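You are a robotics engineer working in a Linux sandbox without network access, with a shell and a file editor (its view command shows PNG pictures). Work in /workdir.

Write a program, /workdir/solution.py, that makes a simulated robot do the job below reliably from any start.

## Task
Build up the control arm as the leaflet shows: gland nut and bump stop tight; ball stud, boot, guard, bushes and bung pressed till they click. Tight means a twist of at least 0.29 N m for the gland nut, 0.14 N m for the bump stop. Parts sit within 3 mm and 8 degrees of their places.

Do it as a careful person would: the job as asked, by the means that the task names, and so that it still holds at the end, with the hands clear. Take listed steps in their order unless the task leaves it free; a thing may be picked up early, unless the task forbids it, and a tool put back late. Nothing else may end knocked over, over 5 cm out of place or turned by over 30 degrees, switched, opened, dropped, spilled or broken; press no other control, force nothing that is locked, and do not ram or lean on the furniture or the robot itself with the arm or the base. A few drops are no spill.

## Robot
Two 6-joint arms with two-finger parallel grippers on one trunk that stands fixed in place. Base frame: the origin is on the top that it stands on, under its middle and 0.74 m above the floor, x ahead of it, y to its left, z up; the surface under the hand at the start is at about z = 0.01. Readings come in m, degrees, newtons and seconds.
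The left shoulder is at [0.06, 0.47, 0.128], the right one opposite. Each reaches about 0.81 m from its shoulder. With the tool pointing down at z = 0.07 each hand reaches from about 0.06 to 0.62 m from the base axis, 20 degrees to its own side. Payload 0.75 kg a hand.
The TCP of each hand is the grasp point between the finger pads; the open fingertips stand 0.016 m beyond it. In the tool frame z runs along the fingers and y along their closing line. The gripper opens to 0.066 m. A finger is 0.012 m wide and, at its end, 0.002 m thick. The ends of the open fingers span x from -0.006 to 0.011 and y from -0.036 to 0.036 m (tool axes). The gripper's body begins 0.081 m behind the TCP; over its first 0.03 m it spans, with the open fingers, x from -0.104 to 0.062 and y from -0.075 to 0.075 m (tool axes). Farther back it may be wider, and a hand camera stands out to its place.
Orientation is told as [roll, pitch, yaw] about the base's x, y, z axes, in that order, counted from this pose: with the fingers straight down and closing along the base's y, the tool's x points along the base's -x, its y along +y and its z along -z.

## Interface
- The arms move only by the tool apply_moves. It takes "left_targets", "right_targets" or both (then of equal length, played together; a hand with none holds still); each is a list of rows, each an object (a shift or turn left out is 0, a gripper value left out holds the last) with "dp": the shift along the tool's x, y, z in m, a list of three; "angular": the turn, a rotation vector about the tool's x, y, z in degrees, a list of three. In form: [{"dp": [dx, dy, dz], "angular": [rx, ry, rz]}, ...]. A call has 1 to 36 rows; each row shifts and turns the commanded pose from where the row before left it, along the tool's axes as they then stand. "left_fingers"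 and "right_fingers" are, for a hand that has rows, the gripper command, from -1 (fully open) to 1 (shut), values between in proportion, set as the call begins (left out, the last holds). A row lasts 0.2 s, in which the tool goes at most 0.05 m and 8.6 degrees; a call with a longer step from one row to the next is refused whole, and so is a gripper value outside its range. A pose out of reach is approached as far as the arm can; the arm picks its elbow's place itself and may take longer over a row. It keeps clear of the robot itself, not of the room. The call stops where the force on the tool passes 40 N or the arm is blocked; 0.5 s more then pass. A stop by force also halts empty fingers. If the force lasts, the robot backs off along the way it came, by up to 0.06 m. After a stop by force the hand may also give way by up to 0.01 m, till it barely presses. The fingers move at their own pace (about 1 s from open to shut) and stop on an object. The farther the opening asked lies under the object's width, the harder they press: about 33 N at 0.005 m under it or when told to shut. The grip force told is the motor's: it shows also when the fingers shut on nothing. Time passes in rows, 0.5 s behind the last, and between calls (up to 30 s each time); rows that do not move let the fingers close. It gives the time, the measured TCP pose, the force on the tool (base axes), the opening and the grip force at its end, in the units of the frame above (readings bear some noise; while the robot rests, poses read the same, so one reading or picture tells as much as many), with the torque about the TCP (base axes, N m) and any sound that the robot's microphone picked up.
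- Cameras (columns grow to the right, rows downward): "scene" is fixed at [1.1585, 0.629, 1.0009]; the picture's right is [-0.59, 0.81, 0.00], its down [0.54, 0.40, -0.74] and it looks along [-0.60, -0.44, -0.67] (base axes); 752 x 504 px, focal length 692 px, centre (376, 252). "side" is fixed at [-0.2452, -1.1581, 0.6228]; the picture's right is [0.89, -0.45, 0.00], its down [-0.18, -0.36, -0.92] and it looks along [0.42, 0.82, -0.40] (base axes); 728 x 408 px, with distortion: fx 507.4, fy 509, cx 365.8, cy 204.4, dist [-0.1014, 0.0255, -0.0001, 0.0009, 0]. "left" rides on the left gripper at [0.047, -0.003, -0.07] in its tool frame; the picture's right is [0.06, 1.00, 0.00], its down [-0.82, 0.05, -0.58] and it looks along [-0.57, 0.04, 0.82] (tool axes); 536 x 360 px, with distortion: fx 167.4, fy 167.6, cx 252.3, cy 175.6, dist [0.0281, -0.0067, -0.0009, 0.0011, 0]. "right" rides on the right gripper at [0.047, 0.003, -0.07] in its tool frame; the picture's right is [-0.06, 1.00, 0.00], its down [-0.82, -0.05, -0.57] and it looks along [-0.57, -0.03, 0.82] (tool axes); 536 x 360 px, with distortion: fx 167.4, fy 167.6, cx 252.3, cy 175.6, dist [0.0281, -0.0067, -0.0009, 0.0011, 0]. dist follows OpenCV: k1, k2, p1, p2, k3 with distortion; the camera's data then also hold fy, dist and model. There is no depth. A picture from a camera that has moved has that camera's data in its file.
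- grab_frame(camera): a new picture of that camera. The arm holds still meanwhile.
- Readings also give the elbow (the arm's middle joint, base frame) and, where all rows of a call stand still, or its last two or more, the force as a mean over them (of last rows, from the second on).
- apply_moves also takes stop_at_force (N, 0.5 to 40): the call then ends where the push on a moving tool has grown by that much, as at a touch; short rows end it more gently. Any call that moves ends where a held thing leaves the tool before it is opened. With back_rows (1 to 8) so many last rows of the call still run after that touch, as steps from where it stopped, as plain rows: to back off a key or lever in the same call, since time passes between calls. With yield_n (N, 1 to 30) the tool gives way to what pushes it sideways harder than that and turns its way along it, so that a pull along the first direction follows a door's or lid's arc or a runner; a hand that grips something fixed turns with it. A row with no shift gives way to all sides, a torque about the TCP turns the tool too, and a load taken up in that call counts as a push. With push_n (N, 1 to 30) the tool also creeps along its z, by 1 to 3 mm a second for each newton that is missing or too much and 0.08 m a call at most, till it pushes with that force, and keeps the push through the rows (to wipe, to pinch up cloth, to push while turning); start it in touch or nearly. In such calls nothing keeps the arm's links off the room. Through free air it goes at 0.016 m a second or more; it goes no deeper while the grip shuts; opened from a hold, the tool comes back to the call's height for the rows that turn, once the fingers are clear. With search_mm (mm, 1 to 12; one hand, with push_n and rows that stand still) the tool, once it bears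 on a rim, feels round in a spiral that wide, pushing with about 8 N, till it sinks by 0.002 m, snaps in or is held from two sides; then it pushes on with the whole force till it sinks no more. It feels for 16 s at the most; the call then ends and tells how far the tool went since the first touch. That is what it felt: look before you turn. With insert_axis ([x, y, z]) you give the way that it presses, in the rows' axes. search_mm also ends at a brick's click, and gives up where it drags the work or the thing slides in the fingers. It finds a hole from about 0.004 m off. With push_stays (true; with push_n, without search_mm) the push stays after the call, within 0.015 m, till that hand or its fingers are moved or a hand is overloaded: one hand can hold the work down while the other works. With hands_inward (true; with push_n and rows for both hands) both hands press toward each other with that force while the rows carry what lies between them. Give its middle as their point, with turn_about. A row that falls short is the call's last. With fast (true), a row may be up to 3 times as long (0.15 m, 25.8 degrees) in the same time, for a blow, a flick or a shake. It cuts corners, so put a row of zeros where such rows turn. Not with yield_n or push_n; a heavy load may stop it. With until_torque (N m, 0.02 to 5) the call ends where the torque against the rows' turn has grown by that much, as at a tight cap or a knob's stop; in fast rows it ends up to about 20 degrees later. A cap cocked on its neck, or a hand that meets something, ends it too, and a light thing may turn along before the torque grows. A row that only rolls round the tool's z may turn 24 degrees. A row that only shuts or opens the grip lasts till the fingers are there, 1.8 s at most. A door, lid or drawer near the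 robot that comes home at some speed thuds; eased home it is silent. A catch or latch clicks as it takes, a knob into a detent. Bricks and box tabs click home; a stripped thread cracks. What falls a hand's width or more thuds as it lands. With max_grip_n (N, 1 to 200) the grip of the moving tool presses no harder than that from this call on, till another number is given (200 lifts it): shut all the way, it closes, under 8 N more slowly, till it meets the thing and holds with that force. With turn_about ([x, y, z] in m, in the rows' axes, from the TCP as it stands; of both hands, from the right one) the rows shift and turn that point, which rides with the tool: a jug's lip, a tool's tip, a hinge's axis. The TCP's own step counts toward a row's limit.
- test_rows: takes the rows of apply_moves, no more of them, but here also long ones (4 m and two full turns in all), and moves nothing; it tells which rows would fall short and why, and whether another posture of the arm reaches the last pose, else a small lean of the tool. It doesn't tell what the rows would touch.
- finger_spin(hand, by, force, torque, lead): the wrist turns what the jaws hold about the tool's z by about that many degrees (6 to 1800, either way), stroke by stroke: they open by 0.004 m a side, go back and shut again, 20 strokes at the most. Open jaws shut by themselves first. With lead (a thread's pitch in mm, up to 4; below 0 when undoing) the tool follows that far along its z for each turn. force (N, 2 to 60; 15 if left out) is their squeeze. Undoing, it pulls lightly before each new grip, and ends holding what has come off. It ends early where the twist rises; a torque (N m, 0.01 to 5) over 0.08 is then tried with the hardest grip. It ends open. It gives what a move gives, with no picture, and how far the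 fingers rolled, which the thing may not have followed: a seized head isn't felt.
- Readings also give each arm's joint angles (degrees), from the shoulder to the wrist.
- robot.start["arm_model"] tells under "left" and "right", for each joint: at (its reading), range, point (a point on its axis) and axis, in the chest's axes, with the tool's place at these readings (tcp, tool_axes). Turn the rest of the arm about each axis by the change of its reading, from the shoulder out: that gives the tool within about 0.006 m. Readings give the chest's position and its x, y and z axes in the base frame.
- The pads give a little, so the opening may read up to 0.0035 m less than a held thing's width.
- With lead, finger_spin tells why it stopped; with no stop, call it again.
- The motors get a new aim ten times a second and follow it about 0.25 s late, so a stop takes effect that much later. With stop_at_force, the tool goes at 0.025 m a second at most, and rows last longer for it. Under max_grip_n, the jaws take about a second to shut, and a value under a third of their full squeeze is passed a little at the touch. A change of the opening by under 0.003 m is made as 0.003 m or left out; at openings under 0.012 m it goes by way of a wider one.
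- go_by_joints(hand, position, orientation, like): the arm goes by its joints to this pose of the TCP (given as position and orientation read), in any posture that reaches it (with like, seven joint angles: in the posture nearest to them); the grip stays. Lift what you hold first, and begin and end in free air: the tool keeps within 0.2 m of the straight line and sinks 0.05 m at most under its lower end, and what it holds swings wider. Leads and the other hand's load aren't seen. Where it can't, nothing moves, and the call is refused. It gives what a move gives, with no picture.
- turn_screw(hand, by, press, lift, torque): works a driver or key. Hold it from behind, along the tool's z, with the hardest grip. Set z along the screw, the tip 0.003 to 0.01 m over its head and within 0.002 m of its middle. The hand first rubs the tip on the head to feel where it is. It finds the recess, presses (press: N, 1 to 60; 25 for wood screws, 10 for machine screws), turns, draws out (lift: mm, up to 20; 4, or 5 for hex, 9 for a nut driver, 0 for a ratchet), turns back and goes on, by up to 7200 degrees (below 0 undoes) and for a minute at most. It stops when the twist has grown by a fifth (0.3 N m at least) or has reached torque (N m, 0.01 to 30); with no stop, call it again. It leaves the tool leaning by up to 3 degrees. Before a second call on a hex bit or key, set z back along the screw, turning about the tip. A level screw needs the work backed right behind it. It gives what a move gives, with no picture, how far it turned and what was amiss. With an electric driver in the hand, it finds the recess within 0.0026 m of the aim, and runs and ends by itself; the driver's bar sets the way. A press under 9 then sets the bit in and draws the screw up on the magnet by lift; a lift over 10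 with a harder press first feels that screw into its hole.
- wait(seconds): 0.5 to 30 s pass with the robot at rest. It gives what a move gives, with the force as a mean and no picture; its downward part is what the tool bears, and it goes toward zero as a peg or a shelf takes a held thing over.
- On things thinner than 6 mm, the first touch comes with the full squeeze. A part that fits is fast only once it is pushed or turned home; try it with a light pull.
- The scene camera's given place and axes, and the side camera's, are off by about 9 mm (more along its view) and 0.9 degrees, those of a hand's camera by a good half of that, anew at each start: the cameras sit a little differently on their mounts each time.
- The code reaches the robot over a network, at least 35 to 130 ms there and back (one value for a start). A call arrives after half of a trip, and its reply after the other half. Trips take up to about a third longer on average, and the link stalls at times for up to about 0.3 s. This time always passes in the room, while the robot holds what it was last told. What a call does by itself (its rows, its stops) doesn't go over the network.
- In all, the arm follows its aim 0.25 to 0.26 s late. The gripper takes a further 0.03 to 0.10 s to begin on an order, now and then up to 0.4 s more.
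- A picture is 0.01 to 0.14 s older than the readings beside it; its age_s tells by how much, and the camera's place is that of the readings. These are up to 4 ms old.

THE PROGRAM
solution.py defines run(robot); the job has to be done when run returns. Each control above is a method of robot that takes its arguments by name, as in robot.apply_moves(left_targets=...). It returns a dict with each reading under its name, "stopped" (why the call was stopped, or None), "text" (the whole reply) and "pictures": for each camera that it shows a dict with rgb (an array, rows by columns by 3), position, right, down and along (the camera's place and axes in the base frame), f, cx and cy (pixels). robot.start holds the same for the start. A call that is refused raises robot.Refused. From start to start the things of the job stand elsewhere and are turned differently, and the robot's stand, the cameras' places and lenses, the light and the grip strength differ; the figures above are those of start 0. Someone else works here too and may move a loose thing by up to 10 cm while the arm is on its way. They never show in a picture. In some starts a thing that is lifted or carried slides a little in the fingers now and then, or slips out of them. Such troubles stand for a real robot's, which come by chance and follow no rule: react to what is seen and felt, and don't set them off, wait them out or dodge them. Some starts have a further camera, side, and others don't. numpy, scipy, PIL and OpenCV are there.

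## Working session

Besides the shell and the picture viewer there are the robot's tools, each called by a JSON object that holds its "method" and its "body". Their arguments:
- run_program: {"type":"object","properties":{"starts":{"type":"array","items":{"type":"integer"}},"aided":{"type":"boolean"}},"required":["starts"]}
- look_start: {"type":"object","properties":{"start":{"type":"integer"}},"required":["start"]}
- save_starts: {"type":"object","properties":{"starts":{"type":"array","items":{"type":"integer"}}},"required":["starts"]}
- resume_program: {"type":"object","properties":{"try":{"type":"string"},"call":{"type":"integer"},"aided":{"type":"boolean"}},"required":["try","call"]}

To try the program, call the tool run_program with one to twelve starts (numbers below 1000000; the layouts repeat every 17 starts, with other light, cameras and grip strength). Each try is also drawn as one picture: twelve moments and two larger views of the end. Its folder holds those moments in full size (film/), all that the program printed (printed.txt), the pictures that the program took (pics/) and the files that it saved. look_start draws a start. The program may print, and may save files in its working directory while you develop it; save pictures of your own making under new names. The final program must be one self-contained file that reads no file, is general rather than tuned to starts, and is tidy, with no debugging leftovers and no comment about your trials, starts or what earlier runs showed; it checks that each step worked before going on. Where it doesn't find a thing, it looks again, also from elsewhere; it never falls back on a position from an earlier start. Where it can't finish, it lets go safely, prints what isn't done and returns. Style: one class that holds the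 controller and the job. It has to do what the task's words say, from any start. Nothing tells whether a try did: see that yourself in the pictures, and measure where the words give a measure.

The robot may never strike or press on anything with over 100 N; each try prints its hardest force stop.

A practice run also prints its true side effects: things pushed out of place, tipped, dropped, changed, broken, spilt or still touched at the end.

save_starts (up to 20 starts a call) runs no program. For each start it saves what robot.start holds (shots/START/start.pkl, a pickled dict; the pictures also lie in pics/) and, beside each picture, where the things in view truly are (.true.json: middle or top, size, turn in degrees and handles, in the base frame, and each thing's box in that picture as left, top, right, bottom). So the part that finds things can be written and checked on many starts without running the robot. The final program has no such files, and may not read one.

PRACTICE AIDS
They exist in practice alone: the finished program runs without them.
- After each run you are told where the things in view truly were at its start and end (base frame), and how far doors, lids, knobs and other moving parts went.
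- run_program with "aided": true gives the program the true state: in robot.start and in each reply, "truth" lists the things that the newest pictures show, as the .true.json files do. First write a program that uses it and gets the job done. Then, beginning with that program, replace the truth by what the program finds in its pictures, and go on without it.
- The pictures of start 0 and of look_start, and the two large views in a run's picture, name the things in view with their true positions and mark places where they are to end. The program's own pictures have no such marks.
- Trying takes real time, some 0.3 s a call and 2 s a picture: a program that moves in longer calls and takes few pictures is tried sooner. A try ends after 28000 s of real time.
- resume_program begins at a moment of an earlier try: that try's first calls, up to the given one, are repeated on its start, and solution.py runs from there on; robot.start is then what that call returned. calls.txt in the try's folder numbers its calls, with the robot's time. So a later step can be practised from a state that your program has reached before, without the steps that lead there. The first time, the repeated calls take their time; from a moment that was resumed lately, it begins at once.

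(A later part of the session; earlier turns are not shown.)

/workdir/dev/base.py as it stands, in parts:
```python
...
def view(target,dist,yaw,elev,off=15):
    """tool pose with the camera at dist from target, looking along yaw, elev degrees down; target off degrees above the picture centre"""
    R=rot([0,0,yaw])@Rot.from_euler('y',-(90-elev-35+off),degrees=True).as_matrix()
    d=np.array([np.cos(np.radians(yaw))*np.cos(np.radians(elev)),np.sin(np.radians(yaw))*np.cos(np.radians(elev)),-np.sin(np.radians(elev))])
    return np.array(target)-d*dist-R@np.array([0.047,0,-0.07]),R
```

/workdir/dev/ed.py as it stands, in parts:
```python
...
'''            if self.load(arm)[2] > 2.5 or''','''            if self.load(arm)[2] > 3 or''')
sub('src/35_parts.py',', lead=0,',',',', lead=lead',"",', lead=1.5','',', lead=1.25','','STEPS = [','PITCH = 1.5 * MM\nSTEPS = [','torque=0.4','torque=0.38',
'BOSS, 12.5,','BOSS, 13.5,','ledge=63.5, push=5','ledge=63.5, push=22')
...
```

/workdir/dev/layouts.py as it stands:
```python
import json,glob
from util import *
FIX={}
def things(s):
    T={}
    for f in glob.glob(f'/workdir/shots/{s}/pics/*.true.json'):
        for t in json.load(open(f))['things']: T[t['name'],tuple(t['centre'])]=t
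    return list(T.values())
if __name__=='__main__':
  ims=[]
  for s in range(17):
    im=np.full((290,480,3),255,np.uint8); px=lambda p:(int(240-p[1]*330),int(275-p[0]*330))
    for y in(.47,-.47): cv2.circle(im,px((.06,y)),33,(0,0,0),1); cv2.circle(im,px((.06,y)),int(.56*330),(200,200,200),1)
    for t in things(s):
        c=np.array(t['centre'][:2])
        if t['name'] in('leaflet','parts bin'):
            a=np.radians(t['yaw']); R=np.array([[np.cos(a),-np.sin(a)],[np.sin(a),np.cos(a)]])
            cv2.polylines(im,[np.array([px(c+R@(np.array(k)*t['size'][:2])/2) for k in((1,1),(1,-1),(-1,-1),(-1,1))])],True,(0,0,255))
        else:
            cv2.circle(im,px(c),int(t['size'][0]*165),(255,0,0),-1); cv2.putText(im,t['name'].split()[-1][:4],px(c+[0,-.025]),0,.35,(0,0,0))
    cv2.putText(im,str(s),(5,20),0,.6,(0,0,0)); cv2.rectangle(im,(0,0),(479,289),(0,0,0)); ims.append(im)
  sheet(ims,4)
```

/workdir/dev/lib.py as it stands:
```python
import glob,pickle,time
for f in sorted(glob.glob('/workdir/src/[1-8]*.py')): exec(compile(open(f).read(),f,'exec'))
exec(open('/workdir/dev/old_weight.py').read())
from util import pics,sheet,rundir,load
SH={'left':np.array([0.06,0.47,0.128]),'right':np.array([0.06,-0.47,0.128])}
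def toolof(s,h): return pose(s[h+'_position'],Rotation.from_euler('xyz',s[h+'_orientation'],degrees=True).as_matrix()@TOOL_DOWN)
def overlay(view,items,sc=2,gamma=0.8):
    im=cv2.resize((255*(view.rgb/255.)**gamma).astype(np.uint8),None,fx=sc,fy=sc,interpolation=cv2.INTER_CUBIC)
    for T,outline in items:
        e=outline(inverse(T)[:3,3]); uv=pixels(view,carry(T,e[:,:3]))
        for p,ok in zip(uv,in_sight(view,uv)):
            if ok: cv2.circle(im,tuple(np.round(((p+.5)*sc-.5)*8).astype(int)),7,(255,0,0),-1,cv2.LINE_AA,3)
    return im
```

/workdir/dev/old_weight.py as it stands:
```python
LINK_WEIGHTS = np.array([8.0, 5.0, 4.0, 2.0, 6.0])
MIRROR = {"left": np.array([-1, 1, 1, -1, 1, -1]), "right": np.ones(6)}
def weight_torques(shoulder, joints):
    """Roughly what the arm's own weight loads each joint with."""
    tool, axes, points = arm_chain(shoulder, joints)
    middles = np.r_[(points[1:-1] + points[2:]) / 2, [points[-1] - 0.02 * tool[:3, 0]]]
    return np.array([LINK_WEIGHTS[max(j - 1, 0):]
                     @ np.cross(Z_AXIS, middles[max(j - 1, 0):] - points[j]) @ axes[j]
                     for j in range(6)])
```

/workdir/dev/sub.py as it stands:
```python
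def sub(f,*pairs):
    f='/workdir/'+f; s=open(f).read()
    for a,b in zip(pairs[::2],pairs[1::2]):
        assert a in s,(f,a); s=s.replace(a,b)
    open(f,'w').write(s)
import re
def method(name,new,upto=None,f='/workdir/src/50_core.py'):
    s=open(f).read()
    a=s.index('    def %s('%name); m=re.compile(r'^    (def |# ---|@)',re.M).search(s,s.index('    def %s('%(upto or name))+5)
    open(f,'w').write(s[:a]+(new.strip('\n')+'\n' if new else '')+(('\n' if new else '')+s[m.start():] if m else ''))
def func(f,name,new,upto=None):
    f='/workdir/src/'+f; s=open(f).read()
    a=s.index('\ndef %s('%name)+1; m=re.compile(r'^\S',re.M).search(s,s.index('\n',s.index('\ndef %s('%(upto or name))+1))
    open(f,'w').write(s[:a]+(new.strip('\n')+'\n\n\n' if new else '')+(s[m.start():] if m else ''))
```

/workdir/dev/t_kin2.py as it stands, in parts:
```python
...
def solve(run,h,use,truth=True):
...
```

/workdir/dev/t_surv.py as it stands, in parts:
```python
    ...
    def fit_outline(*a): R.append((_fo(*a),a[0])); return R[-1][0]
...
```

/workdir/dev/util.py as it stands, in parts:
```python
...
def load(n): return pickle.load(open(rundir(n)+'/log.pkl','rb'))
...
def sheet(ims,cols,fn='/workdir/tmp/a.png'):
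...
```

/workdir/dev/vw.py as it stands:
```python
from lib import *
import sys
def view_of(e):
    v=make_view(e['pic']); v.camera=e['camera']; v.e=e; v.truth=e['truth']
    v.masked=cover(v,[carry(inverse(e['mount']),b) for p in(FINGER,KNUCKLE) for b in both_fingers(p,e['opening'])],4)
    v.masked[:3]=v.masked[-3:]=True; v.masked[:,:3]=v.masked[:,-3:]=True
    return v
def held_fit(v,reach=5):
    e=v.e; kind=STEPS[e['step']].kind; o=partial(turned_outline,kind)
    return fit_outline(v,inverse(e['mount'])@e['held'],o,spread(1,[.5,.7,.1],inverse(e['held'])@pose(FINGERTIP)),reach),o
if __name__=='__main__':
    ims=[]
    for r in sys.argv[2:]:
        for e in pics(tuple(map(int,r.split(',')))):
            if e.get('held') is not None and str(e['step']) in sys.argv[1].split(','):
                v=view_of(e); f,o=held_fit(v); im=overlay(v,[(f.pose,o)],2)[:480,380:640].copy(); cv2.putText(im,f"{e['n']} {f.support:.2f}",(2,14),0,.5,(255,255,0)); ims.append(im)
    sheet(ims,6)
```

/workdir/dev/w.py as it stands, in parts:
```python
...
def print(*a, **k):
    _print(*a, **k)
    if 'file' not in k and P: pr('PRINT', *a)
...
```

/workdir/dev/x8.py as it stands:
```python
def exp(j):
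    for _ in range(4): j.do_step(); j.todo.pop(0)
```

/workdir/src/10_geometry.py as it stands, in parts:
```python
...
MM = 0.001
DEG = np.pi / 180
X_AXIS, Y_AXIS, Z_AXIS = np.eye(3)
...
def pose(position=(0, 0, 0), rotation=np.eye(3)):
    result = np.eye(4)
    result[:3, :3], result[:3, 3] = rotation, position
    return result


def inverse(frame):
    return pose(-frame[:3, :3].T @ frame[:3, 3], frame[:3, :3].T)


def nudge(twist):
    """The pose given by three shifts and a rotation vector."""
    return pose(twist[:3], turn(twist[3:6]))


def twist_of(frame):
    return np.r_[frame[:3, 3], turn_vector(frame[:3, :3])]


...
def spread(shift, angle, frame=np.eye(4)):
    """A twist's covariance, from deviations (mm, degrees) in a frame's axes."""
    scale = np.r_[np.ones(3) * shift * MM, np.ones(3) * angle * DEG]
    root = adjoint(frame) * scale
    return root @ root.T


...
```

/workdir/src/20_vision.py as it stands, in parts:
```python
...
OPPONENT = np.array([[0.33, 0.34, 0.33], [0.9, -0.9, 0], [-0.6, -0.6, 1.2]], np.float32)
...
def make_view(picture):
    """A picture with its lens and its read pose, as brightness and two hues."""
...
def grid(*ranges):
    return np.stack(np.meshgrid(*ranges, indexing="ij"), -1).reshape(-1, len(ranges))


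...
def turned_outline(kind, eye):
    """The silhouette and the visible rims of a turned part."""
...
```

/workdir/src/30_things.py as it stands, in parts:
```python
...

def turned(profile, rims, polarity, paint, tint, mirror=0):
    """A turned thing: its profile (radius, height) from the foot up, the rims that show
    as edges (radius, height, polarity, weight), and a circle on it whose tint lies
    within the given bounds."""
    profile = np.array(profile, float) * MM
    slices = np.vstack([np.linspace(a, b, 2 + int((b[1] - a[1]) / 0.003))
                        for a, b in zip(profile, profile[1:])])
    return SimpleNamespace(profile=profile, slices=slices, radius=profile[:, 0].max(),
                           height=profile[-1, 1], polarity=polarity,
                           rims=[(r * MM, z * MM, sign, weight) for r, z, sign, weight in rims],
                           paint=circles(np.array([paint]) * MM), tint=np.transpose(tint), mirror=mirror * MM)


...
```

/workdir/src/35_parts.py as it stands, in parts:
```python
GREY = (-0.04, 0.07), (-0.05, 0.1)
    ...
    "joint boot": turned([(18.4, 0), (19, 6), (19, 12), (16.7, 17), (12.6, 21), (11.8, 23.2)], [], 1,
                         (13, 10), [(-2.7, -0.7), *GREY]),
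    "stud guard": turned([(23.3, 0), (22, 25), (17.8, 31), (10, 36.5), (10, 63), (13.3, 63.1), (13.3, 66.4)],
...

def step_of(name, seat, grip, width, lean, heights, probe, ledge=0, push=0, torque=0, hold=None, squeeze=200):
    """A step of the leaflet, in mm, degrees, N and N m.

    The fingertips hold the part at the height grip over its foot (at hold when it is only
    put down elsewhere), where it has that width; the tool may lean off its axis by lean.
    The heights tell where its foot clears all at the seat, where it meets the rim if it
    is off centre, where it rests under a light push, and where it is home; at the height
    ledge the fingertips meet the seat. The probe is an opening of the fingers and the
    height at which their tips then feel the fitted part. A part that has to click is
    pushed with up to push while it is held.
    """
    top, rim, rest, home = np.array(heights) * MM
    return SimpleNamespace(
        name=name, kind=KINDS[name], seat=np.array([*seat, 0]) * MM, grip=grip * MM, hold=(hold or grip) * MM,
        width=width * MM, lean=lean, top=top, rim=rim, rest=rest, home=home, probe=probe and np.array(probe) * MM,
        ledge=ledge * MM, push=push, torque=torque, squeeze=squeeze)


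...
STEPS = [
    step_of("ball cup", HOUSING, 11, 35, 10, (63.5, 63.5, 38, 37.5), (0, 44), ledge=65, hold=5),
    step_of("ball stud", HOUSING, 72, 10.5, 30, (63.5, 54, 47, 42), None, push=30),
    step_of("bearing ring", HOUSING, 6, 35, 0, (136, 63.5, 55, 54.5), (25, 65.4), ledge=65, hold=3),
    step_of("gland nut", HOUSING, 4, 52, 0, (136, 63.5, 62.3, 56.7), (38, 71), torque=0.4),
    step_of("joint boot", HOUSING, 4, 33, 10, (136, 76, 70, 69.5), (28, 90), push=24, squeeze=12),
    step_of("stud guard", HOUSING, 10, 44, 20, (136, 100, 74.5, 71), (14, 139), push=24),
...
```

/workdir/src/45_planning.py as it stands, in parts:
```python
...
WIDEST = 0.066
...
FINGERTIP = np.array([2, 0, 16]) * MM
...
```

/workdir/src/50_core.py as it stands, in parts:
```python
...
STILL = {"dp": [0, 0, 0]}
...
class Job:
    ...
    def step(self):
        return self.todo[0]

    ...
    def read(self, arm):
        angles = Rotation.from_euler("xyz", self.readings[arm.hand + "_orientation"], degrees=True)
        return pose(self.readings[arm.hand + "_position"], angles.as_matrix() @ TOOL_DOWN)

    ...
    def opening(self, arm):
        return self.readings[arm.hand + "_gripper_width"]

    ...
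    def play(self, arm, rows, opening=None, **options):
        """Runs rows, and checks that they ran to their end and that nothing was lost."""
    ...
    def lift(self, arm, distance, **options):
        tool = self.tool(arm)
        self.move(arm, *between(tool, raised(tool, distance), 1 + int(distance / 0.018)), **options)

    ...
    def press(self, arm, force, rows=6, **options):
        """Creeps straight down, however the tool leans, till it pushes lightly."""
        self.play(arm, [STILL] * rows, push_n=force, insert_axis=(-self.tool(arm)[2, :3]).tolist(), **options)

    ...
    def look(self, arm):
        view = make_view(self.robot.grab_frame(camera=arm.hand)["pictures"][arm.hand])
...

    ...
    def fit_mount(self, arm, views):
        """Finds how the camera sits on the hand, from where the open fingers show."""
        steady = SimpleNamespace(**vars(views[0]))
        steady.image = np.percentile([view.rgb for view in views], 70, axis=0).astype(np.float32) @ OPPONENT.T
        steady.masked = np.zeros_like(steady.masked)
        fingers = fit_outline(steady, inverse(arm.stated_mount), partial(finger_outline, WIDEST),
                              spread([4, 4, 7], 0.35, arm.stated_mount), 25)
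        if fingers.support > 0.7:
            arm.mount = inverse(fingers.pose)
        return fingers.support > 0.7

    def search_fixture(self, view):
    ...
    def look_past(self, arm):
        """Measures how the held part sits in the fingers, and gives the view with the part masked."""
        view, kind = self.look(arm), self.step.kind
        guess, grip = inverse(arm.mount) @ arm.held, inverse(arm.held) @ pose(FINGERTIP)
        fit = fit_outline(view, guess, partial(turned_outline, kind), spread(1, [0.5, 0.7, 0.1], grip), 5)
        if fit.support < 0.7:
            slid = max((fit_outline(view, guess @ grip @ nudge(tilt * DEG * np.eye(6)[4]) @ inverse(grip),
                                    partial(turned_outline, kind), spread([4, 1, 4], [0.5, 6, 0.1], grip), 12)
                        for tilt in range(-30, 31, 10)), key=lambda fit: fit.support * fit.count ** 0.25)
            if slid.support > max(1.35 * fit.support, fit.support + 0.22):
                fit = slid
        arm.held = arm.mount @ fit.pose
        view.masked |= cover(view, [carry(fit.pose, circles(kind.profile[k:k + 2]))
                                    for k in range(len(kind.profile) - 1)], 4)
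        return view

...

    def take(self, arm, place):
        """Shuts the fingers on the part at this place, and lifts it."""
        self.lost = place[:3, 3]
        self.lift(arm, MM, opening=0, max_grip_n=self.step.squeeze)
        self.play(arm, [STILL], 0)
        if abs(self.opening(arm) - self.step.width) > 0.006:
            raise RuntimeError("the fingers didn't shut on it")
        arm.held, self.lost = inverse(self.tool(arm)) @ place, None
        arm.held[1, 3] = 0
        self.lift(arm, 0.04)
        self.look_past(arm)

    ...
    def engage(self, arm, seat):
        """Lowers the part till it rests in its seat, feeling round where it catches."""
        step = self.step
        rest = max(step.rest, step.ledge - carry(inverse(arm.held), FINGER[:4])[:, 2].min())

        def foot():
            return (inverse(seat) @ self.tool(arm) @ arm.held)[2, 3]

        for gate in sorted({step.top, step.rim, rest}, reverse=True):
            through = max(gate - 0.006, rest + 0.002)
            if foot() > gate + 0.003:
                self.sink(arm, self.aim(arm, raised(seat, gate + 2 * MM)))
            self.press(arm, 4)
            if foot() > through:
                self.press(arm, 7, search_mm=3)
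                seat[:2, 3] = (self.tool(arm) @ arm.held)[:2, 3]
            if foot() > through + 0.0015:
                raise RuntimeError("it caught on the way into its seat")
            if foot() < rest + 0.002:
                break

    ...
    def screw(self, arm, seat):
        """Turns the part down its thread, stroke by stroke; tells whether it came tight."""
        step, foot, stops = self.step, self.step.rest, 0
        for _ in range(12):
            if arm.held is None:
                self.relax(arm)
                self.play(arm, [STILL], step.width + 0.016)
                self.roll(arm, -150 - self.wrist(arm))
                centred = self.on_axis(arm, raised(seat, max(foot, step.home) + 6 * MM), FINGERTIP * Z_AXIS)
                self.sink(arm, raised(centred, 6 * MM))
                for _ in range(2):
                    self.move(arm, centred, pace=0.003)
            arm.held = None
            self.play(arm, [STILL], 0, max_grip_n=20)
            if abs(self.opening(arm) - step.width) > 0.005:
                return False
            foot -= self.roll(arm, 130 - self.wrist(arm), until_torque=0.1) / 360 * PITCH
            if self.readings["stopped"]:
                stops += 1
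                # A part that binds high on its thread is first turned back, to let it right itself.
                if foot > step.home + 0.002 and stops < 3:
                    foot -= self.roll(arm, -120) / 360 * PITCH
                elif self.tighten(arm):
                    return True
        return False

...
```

View /workdir/tmp/a.png

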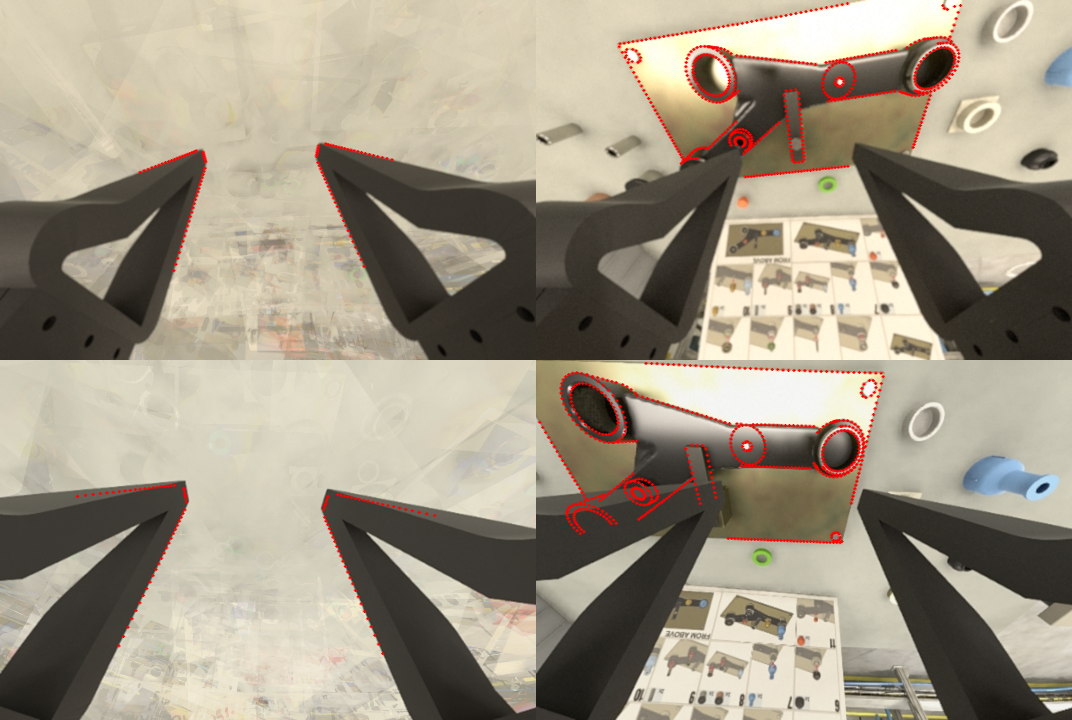

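```bash
cd /workdir/dev; cat > t_mount.py <<'E'
exec(open("lib.py").read())
import sys
ims=[]
for d in sorted(glob.glob('/workdir/runs/020_*')+glob.glob('/workdir/runs/017_*')):
    P=[e for e in pickle.load(open(d+'/log.pkl','rb')) if e['name']=='pic']; out=[]
    for hand in ('right','left'):
        E=[e for e in P if e['cam']==hand][:13]; m=E[0]['mount']
        st=make_view(E[0]['pic']); st.rgb=np.percentile([e['pic']['rgb'] for e in E],70,axis=0).astype(np.float32); st.image=st.rgb@OPPONENT.T
        F=[fit_outline(st,inverse(m@pose(Z_AXIS*z*MM)),partial(finger_outline,WIDEST),spread([4,4,7],.35,m),25) for z in (-20,-10,0,10,20)]
        f=max(F,key=lambda f:f.support)
        out.append(' '.join('%.2f'%f.support for f in F)+' '+str((twist_of(inverse(f.pose@m))[:3]*1e3).round(1)))
        if f.support<.93: ims.append(overlay(st,[(f.pose,partial(finger_outline,WIDEST))],2)[160:620,100:950])
    print(d[-11:],*out)
if ims: sheet(ims,1)
E
python3 t_mount.py
```

```text
017_start12 0.49 1.00 1.00 1.00 1.00 [ 8.7 -6.6  8. ] 1.00 1.00 1.00 1.00 1.00 [-4.8 -3.6  1.5]
017_start13 1.00 1.00 1.00 1.00 1.00 [ 2.1  2.6 -1.9] 1.00 1.00 1.00 1.00 1.00 [2.4 5.8 5.8]
017_start14 1.00 1.00 1.00 1.00 1.00 [ 0.3  3.9 -5.1] 1.00 1.00 1.00 1.00 1.00 [-1.8 -1.  10.4]
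017_start15 0.74 1.00 1.00 1.00 1.00 [-4.5 -0.5  9.5] 1.00 1.00 1.00 1.00 1.00 [-2.7  8.1  0.9]
/017_start3 1.00 1.00 1.00 1.00 1.00 [ 1.6 -2.7  7.3] 1.00 1.00 1.00 1.00 1.00 [-1.1  3.6 -1.5]
/017_start4 1.00 1.00 1.00 1.00 1.00 [-3.9  0.  -6.7] 1.00 1.00 1.00 1.00 1.00 [ 7.5  4.3 -3.4]
/017_start5 1.00 1.00 1.00 1.00 1.00 [-4.1 -5.2  3.8] 1.00 1.00 1.00 1.00 1.00 [-1.4  3.1  5.1]
/017_start6 1.00 1.00 1.00 1.00 1.00 [ 2.3 -4.9 -5.1] 1.00 1.00 1.00 1.00 1.00 [0.6 2.1 2.3]
/017_start7 1.00 1.00 1.00 1.00 1.00 [ 0.2 -2.4 -6.4] 1.00 1.00 1.00 1.00 1.00 [2.5 4.5 2. ]
/017_start8 1.00 1.00 1.00 1.00 1.00 [-2.6  1.  -4.6] 1.00 1.00 1.00 1.00 1.00 [ 3.7 -0.5  5.8]
020_start18 1.00 1.00 1.00 1.00 1.00 [-3.6 -0.3  4.3] 1.00 1.00 1.00 1.00 1.00 [ 5.3 -4.5 -0.2]
020_start19 0.60 1.00 1.00 1.00 1.00 [-1.9  2.6 12.5] 1.00 1.00 1.00 1.00 1.00 [-1.2  0.4  7.2]
020_start20 1.00 1.00 1.00 1.00 1.00 [-4.3 -1.8 -3.2] 0.31 0.31 0.64 1.00 1.00 [-2.1  7.7 14.2]
020_start21 1.00 1.00 1.00 1.00 1.00 [ 1.1  3.3 -7.2] 1.00 1.00 1.00 1.00 1.00 [-0.6 -6.1  1.4]
020_start22 1.00 1.00 1.00 1.00 1.00 [ 1.8  1.1 -3.5] 1.00 1.00 1.00 1.00 1.00 [-1.5  2.9  1.8]
020_start23 1.00 1.00 1.00 1.00 1.00 [-0.  -1.6  0.7] 1.00 1.00 1.00 1.00 1.00 [ 4.9  6.5 -3.7]
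020_start24 1.00 1.00 1.00 1.00 1.00 [ 2.1  8.3 -0.5] 1.00 1.00 1.00 1.00 1.00 [ 2.7 -1.2 -4.9]
020_start26 1.00 1.00 1.00 1.00 1.00 [ 3.6 -4.5  9.5] 0.46 1.00 1.00 1.00 1.00 [ 3.9 -5.9 12.6]
020_start27 1.00 1.00 1.00 1.00 1.00 [ 2.1  1.5 -0.4] 1.00 1.00 1.00 1.00 1.00 [0.4 4.3 9.6]
020_start28 1.00 1.00 1.00 1.00 1.00 [-2.7  3.  -2.2] 1.00 1.00 1.00 1.00 1.00 [-3.5  3.7 -1.4]
```

```bash
cd /workdir/dev; W=190 ./st 20 19 small 52 'take|close|inhand|PRINT|scan|plan|hover'; W=150 ./st 20 23 "bush sleeve" 90 'inhand|press|PRINT|local'; python3 - <<'E'
import pickle
L=pickle.load(open('/workdir/runs/020_start28/log.pkl','rb'))
print([(e['n'],t['centre']) for e in L[-60:] if e['name']=='pic' for t in e['truth'] if t['name']=='bump stop'])
E
```

```text
[334 494s] plan sbush(0.510,-0.039)0.98 right move cost 22.1 lean 20 q [44. 45. 54. 1. 60. -2.]
[336 496s] scan + sbush(0.510,-0.040)0.90 -
[338 498s] close sbush(0.509,-0.041)0.95 lift 0.4 [([0.507, -0.04, 0.022], 0)]
[341 502s] . r pick/take/lift tip [508.6 -40.6 39.6 13.4 13.7] w46.0 F [-3.8, -1.8, 0.0] 
[342 502s] . r pick/take tip [508.6 -40.8 39.6 13.3 13.6] w46.0 F [-2.8, -2.3, 0.8] 
[343 504s] . r pick/take/lift part [504.4 -45.4 18.1 1.5 1.7] w46.0 F [-0.3, 0.3, -3.2] 
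[344 504s] inhand 0.90/67 [1.2, -0.1, -0.3, 0.0, -0.1, -0.0] grip 39.3 at [0.504, -0.046, 0.04] [([0.503, -0.045, 0.04], 2)]
[346 507s] inhand 0.90/67 [0.0, 0.0, -0.1, 0.1, -0.0, -0.0] grip 39.2 at [0.492, -0.227, 0.099] [([0.491, -0.226, 0.099], 1)]
[346 507s] scan + -
[356 520s] plan sbush(0.490,-0.230)0.50 right fit cost 0.0 lean 0 q [29. 32. 76. 0. 71. -1.]
[358 522s] scan + sbush(0.491,-0.229)0.82 -
[360 524s] close sbush(0.491,-0.229)0.94 lift 0.2 [([0.489, -0.229, 0.022], 0)]
[363 528s] . r pick/take/lift tip [489.4 -229.1 37.5 -0.5 0.1] w46.0 F [0.3, -0.9, 3.4] 
[364 528s] . r pick/take tip [489.4 -229.1 37.5 -0.5 0.1] w46.0 F [0.2, 0.4, 2.4] 
[365 530s] . r pick/take/lift part [485.9 -230.5 25.7 1.5 0.7] w46.4 F [0.2, 0.7, -2.6] 
[366 530s] inhand 0.34/21 0.41/22 0.45/25 0.43/23 0.48/30 0.50/31 0.39/28 0.35/29 [-0.0, 0.1, 0.0, 0.0, -0.0, -0.0] grip 37.4 at [0.486, -0.23, 0.048] [([0.484, -0.231, 0.023], 1)]
[367 531s] . r hover/travel part [485.9 -230.3 33.3 1.4 0.7] w0.0 F [1.0, -0.3, -2.6] {'stopped': 'row 1 (right hand): the held thing left the tool; the commanded pose is now t
[367 531s] PRINT small arm bush: it slipped out of the fingers; trying again
[375 544s] scan + sbush(0.486,-0.230)0.97 bsleeve(0.492,-0.112)0.92 bsleeve(0.336,-0.356)0.90 bstop(0.371,-0.211)0.80 -
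[375 544s] plan sbush(0.486,-0.230)0.97 right fit cost 0.0 lean 0 q [29. 31. 78. 0. 71. -1.]
[377 550s] scan + sbush(0.485,-0.231)0.85 -
[379 552s] close sbush(0.485,-0.231)0.91 lift -0.1 [([0.484, -0.23, 0.022], 0)]
[384 557s] . r pick/take/lift tip [485.3 -231.3 38. 0. -0.1] w46.0 F [-1.4, -1.3, 0.7] 
[385 558s] . r pick/take tip [485.3 -231.3 38. 0. -0.1] w46.0 F [-1.4, -1.0, 0.5] 
[386 559s] . r pick/take/lift part [480.8 -234. 23. 1.8 1.] w46.4 F [-0.4, -0.2, -1.4] 
[392 598s] inhand 0.90/88 [0.5, -0.1, -0.1, 0.4, -0.4, 0.0] grip 27.7 at [0.421, -0.418, 0.052] [([0.12, -0.335, 0.024], 0), ([0.421, -0.418, 0.053], 
[395 602s] inhand 0.84/85 [-0.1, 0.0, 0.2, 0.1, 0.3, 0.0] grip 28.0 at [0.34, -0.253, 0.117] [([0.12, -0.335, 0.024], 0), ([0.339, -0.253, 0.118], 1)]
[395 602s] local [-0.4 0.6 -0.7 -0.1 0.1] 0.59/199
[399 607s] . r engage/press part [-0.4 -1.2 59.2 0. -0.1] w16.9 F [0.3, -0.5, 1.4] {'push_n': 4} 
[403 612s] . r engage/press part [-0.3 -0.5 40.5 0. 0.1] w16.9 F [-1.0, -1.5, 8.5] {'push_n': 4} 
[428 637s] inhand 0.97/92 [1.4, -0.1, 1.1, 0.0, -0.3, -0.0] grip 31.4 at [0.119, -0.338, 0.058] [([0.118, -0.34, 0.06], 1), ([0.335, -0.255, 0.046], 0
[431 642s] inhand 0.64/62 0.60/45 0.60/46 0.64/64 0.73/72 0.73/72 0.73/72 0.58/71 [-0.2, -0.1, 0.3, 0.1, 0.4, 0.0] grip 31.8 at [0.215, -0.181, 0.109]
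[431 642s] local [0.1 1.4 -1.3 -0.4 -0.] 0.67/184
[434 646s] . r engage/press part [1.2 1.1 67.2 -0.1 -0.] w16.9 F [-0.1, -0.6, 3.4] {'push_n': 4} 
[435 663s] . r engage/press part [0.8 1. 65. 0.1 0.2] w16.9 F [-0.1, 0.2, 8.4] {'push_n': 7, 'search_mm': 3} {'the right tool went since the first tou
[435 663s] PRINT bush sleeve: it caught on the way into its seat; trying again
[438 665s] inhand 0.64/62 0.69/49 0.65/48 0.61/58 0.64/62 0.61/58 0.62/60 0.54/68 [-0.0, -0.0, -0.8, -0.1, -0.4, -0.0] grip 31.0 at [0.214, -0.183, 0.
[441 668s] inhand 0.66/64 0.76/51 0.65/58 0.65/61 0.66/63 0.67/63 0.62/68 0.56/75 [0.2, 0.0, -0.5, -0.0, -0.3, 0.0] grip 30.5 at [0.214, -0.181, 0.117
[441 668s] local [0.1 1.7 -0.8 -0.4 -0.] 0.68/192
[445 673s] . r engage/press part [0.4 0.5 64.9 0.1 0.3] w16.9 F [-1.5, -2.2, 5.3] {'push_n': 4} 
[446 681s] . r engage/press part [-0.4 -1.4 38.4 -0. -0.1] w16.9 F [-0.2, 0.3, 1.3] {'push_n': 7, 'search_mm': 3} {'stopped': 'row 6 (right hand): it 
[(590, [0.233, -0.045, 0.074]), (592, [0.233, -0.045, 0.074]), (599, [0.233, -0.045, 0.074]), (602, [0.233, -0.045, 0.074])]
```

```bash
cd /workdir/dev; ls ../runs | tail -3; grep -n "hidden" ../src/*.py | cut -c1-170; grep -n "def " ../src/50_core.py | awk '{print $3}' | cut -d'(' -f1 | tr '\n' ' '; cat t_plan.py; cat t_find.py
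```

```text
020_start26
020_start27
020_start28
../src/20_vision.py:17:        masked=np.zeros(rgb.shape[:2], bool), hidden=np.zeros(rgb.shape[:2], bool))
../src/20_vision.py:261:    hidden = np.any([hides(solid, edges[:, :3], eye) & (owner != k) for k, solid in enumerate(solids)], 0)
../src/20_vision.py:262:    return edges[~hidden]
../src/40_finding.py:8:    table = np.median(view.rgb[::5, ::5][~(view.masked | view.hidden)[::5, ::5]], 0)
../src/40_finding.py:19:    return ~view.masked[spots] & ~view.hidden[spots] & (np.linalg.norm(points - view.camera[:3, 3], axis=-1) < FARTHEST)
../src/50_core.py:187:            view.hidden = cover(view, [carry(inverse(view.camera), body) for body in bodies], 2)
station):   __init__ step act read tool opening load play move lift sink press exert relax gaps crowding travel park make_room look locate fit_mount search_fixture fit_fixture gauge residuals tour survey scan seek search_round search_table look_past best_turn seat_turn plan approach pick take let_go free_place put_down aim hover engage foot press_home wrist roll tighten on_axis screw probe install finish take_back holds_well fetch back_off do_step build from lib import *
from util import start
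from layouts import things
import data
FX={r[1]%17:data.CAMS[r,'left'][1] for r in data.RUNS}
for s in sorted(FX):
    j=Job(SimpleNamespace(start=start(s))); j.fixture=FX[s]; T=things(s)
    for t in T:
        if t['name']=='leaflet': j.leaflet=on_table(*t['centre'][:2],(t['yaw']+90)*DEG)
        elif t['name'] in KINDS: j.things.append(thing_at(t['name'],on_table(*t['centre'][:2]),1))
    j.things.append(thing_at('nest',j.fixture@pose((.0425,.2755,0)),1)); o=''; t0=time.time()
    while j.todo:
        c=[t for t in j.things if t.name==j.step.name]
        if c:
            t=c[0]
            for k in range(3):
                p=j.plan(t); o+=f" {t.name.split()[-1][:4]}:{p.arm.hand[0]}{np.arccos(-p.grasp[2,2])/DEG:.0f}/{p.cost:.0f}"; j.things=[x for x in j.things if x is not t]
                if p.fitting: break
                p.arm.held=inverse(p.grasp); pl,g=j.free_place(p.arm); p.arm.held=None; t=thing_at(t.name,pl,1); j.things.append(t); o+=f'>({pl[0,3]:.2f},{pl[1,3]:.2f})'
        st=j.todo.pop(0); j.fitted.append(thing_at(st.name,raised(j.fixture@pose(st.seat),st.home),1))
    print(s,j.fixture[:2,3].round(2),o,round(time.time()-t0))
from data import *
def solid_corners(s):
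    if hasattr(s,'radius'): return s.centre+circles(np.array([[s.radius,s.foot],[s.radius,s.top]]))
    return np.r_[s.corners+s.foot*Z_AXIS,s.corners+s.top*Z_AXIS]
ROB=MAST+[post(60,y,r,0,h) for y in(470,-470) for r,h in((100,20),(55,150))]
def setup(run):
    V=[v for h in HANDS for v in calibrated(run,h)[:9]]; F=CAMS[run,'left'][1]
    T={}
    for v in V:
        for t in v.truth or []: T[t['name'],tuple(np.round(t['centre'],2))]=t
    return V,F,list(T.values())
if __name__=='__main__':
  for run in RUNS[2:][int(sys.argv[1])::2]:
    V,F,T=setup(run); t0=time.process_time()
    L,sc=find_leaflet([V[k] for k in(2,3,4,7,11,12,13,16)]); t1=time.process_time()
    e=[(np.round((L[:2,3]-t['centre'][:2])*1e3),round(np.arctan2(L[1,0],L[0,0])/DEG-t['yaw']-90,1)) for t in T if t['name']=='leaflet']
    for v in V:
        v.hidden=cover(v,[carry(inverse(v.camera)@F,corners_of(s)) for s in FIXTURE]+[carry(inverse(v.camera)@L,LEAFLET)]+[carry(inverse(v.camera),corners_of(s)) for s in ROB],2)
    pts=grid(np.arange(0,0.76,0.004),np.arange(-0.72,0.72,0.004),[0])
    found=find_things(V,pts,[(n,np.eye(4)) for n in KINDS]); t2=time.process_time()
    T.append(dict(name='nest',centre=carry(F,np.array([.0425,.2755,0]))))
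    s=''
    for t in T:
        if t['name'] not in KINDS: continue
        near=[f for f in found if np.linalg.norm(f.pose[:2,3]-t['centre'][:2])<0.025]
        own=max([f.score for f in near if f.name==t['name'] and np.linalg.norm(f.pose[:2,3]-t['centre'][:2])<0.007]+[0]); riv=max([(f.score,f.name) for f in near if f.name!=t['name']]+[(0,'')])
        if own<0.65 or own-riv[0]<0.12: s+=f" {t['name']} {own:.2f} ({riv[1]} {riv[0]:.2f});"
    fp=[(f.name,f.pose[:2,3].round(2).tolist(),round(float(f.score),2)) for f in found if f.score>0.5 and min(np.linalg.norm(f.pose[:2,3]-t['centre'][:2]) for t in T)>0.025]
    print(run,'leaf',round(sc,2),e,'t',round(t1-t0),round(t2-t1),s,'FP',fp,flush=True)
```

```bash
cd /workdir; cp -r src tmp/src_020; cd dev; python3 - <<'E'
from sub import *
sub('src/50_core.py','''        fingers = fit_outline(steady, inverse(arm.stated_mount), partial(finger_outline, WIDEST),
                              spread([4, 4, 7], 0.35, arm.stated_mount), 25)
        if fingers.support > 0.7:
            arm.mount = inverse(fingers.pose)
        return fingers.support > 0.7
''','''        for shift in sorted(grid((0, -6, 6), (0, -6, 6), (0, -12, 12)) * MM, key=np.linalg.norm):
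            fingers = fit_outline(steady, inverse(arm.stated_mount @ pose(shift)), partial(finger_outline, WIDEST),
                                  spread([4, 4, 7], 0.35, arm.stated_mount), 25)
            if fingers.support > 0.88:
                arm.mount = inverse(fingers.pose)
                return True
        return False
''',
'''        self.lift(arm, MM, opening=0, max_grip_n=self.step.squeeze)
        self.play(arm, [STILL], 0)
        if abs(self.opening(arm) - self.step.width) > 0.006:
''','''        self.lift(arm, MM, opening=0, max_grip_n=self.step.squeeze)
        if not self.shut(arm):
''',
'''            self.play(arm, [STILL], 0, max_grip_n=20)
            if abs(self.opening(arm) - step.width) > 0.005:
''','''            if not self.shut(arm, max_grip_n=20):
''',
'''    def take(self''','''    def shut(self, arm, **options):
        """Shuts the fingers, and tells whether they stop at the part's width."""
        for _ in range(4):
            before = self.opening(arm)
            self.play(arm, [STILL], 0, **options)
            if before - self.opening(arm) < 2 * MM:
                break
        return abs(self.opening(arm) - self.step.width) < 0.006

    def take(self''',
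'''            self.press(arm, 4)
            if foot() > through:
''','''            for _ in range(4):
                before = foot()
                self.press(arm, 4)
                if not through < foot() < before - MM:
                    break
            if foot() > through:
''',
'if foot() > through + 0.0015:','if foot() > through + (0.004 if step.torque else 0.0015):',
'''        view, kind = self.look(arm), self.step.kind
        guess, grip = inverse(arm.mount) @ arm.held, inverse(arm.held) @ pose(FINGERTIP)
        fit = fit_outline(view, guess, partial(turned_outline, kind), spread''','''        view, kind = self.look(arm), self.step.kind
        guess, grip = inverse(arm.mount) @ arm.held, inverse(arm.held) @ pose(FINGERTIP)
        outline = partial(squashed_outline, kind, grip[:3, 1], view.opening / (2 * kind.radius) if kind.soft else 1)
        fit = fit_outline(view, guess, outline, spread''',
'''                                    partial(turned_outline, kind), spread([4''','''                                    outline, spread([4''',
'max_grip_n=self.step.squeeze','max_grip_n=12 if self.step.kind.soft else 200')
sub('src/35_parts.py',', squeeze=200','',', squeeze=squeeze','',', squeeze=12','','(13, 10), [(-2.7, -0.7), *GREY])','(13, 10), [(-2.7, -0.7), *GREY], soft=True)')
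sub('src/30_things.py','tint, mirror=0):','tint, mirror=0, soft=False):','height=profile[-1, 1], polarity=polarity,','height=profile[-1, 1], polarity=polarity, soft=soft,',
 'within the given bounds."""','within the given bounds. Up to the height mirror it is polished."""')
open('/workdir/src/20_vision.py','a').write('''def squashed_outline(kind, direction, share, eye):
    """The outline of a turned part that is squeezed to a share of its width."""
    squash = np.eye(3) + (share - 1) * np.outer(direction, direction)
    edges = turned_outline(kind, np.linalg.solve(squash, eye))
    return np.c_[edges[:, :3] @ squash, edges[:, 3:6] @ squash, edges[:, 6:]]


''')
E
cat > t_held.py <<'E'
exec(open("lib.py").read())
from vw import view_of
import sys,collections
D=collections.defaultdict(list)
for d in sorted(sum([glob.glob('/workdir/runs/%03d_*'%int(r)) for r in sys.argv[1:]],[])):
    try: L=pickle.load(open(d+'/log.pkl','rb'))
    except FileNotFoundError: continue
    seen=collections.Counter()
    for e in L:
        if e['name']=='pic' and e.get('held') is not None:
            seen[e['step']]+=1
            if seen[e['step']]>2: continue
            v=view_of(e); kind=STEPS[e['step']].kind; grip=inverse(e['held'])@pose(FINGERTIP)
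            o=partial(squashed_outline,kind,grip[:3,1],e['opening']/2/kind.radius if kind.soft else 1); guess=inverse(e['mount'])@e['held']
            f=fit_outline(v,guess,o,spread(1,[.5,.7,.1],grip),5); s='%.0f'%(f.support*100)
            if f.support<.7:
                g=max((fit_outline(v,guess@grip@nudge(t*DEG*np.eye(6)[4])@inverse(grip),o,spread([4,1,4],[.5,6,.1],grip),12) for t in range(-30,31,10)),key=lambda f:f.support*f.count**.25)
                s+='/%.0f(%.0f)'%(g.support*100,twist_of(inverse(guess@grip)@g.pose@grip)[4]/DEG)
            D[STEPS[e['step']].name].append(s)
for k,v in D.items(): print(k,*v)
E
python3 t_held.py 20
```

```text
ball cup 78 96 94 91 81 87 88 89 74 89 87 80 85 92 82 87 74 88
ball stud 87 74 96 88 76 89 90 85 72 74 82 81 80 72 94 80 85 87
bearing ring 69/70(-3) 96 63/63(-1) 86 62/63(-3) 98 73 100 64/63(-1) 76 63/64(-3) 100 76 91 64/64(-1) 100 83 62/62(6)
gland nut 88 82 83 85 80 78 84 70/69(-17) 88 87 82 71 83 80 88 90 87 81
joint boot 97 98 99 89 94 81 99 93 100 98 94 83 89 92 97 82
stud guard 83 83 77 75 86 87 86 82 84 78 84 84
large arm bush 74 78 83 89 87 76 84 91 95 72 81 81
small arm bush 77 63/85(-11) 90 90 83 64/71(-7) 80 72 94 59/64(-2) 91 69/84(-28)
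bush sleeve 100 82 99 68/74(10) 99 87 87 74 90 84 97 64/73(10) 78 82 86 63/71(9) 100 83 93 93 100 78 90 65/82(6)
bump stop 92 97 81 83 88 86 88 89 90 91 95 94
drain bung 100 100 100 100 100 100 100 100 100 100
```

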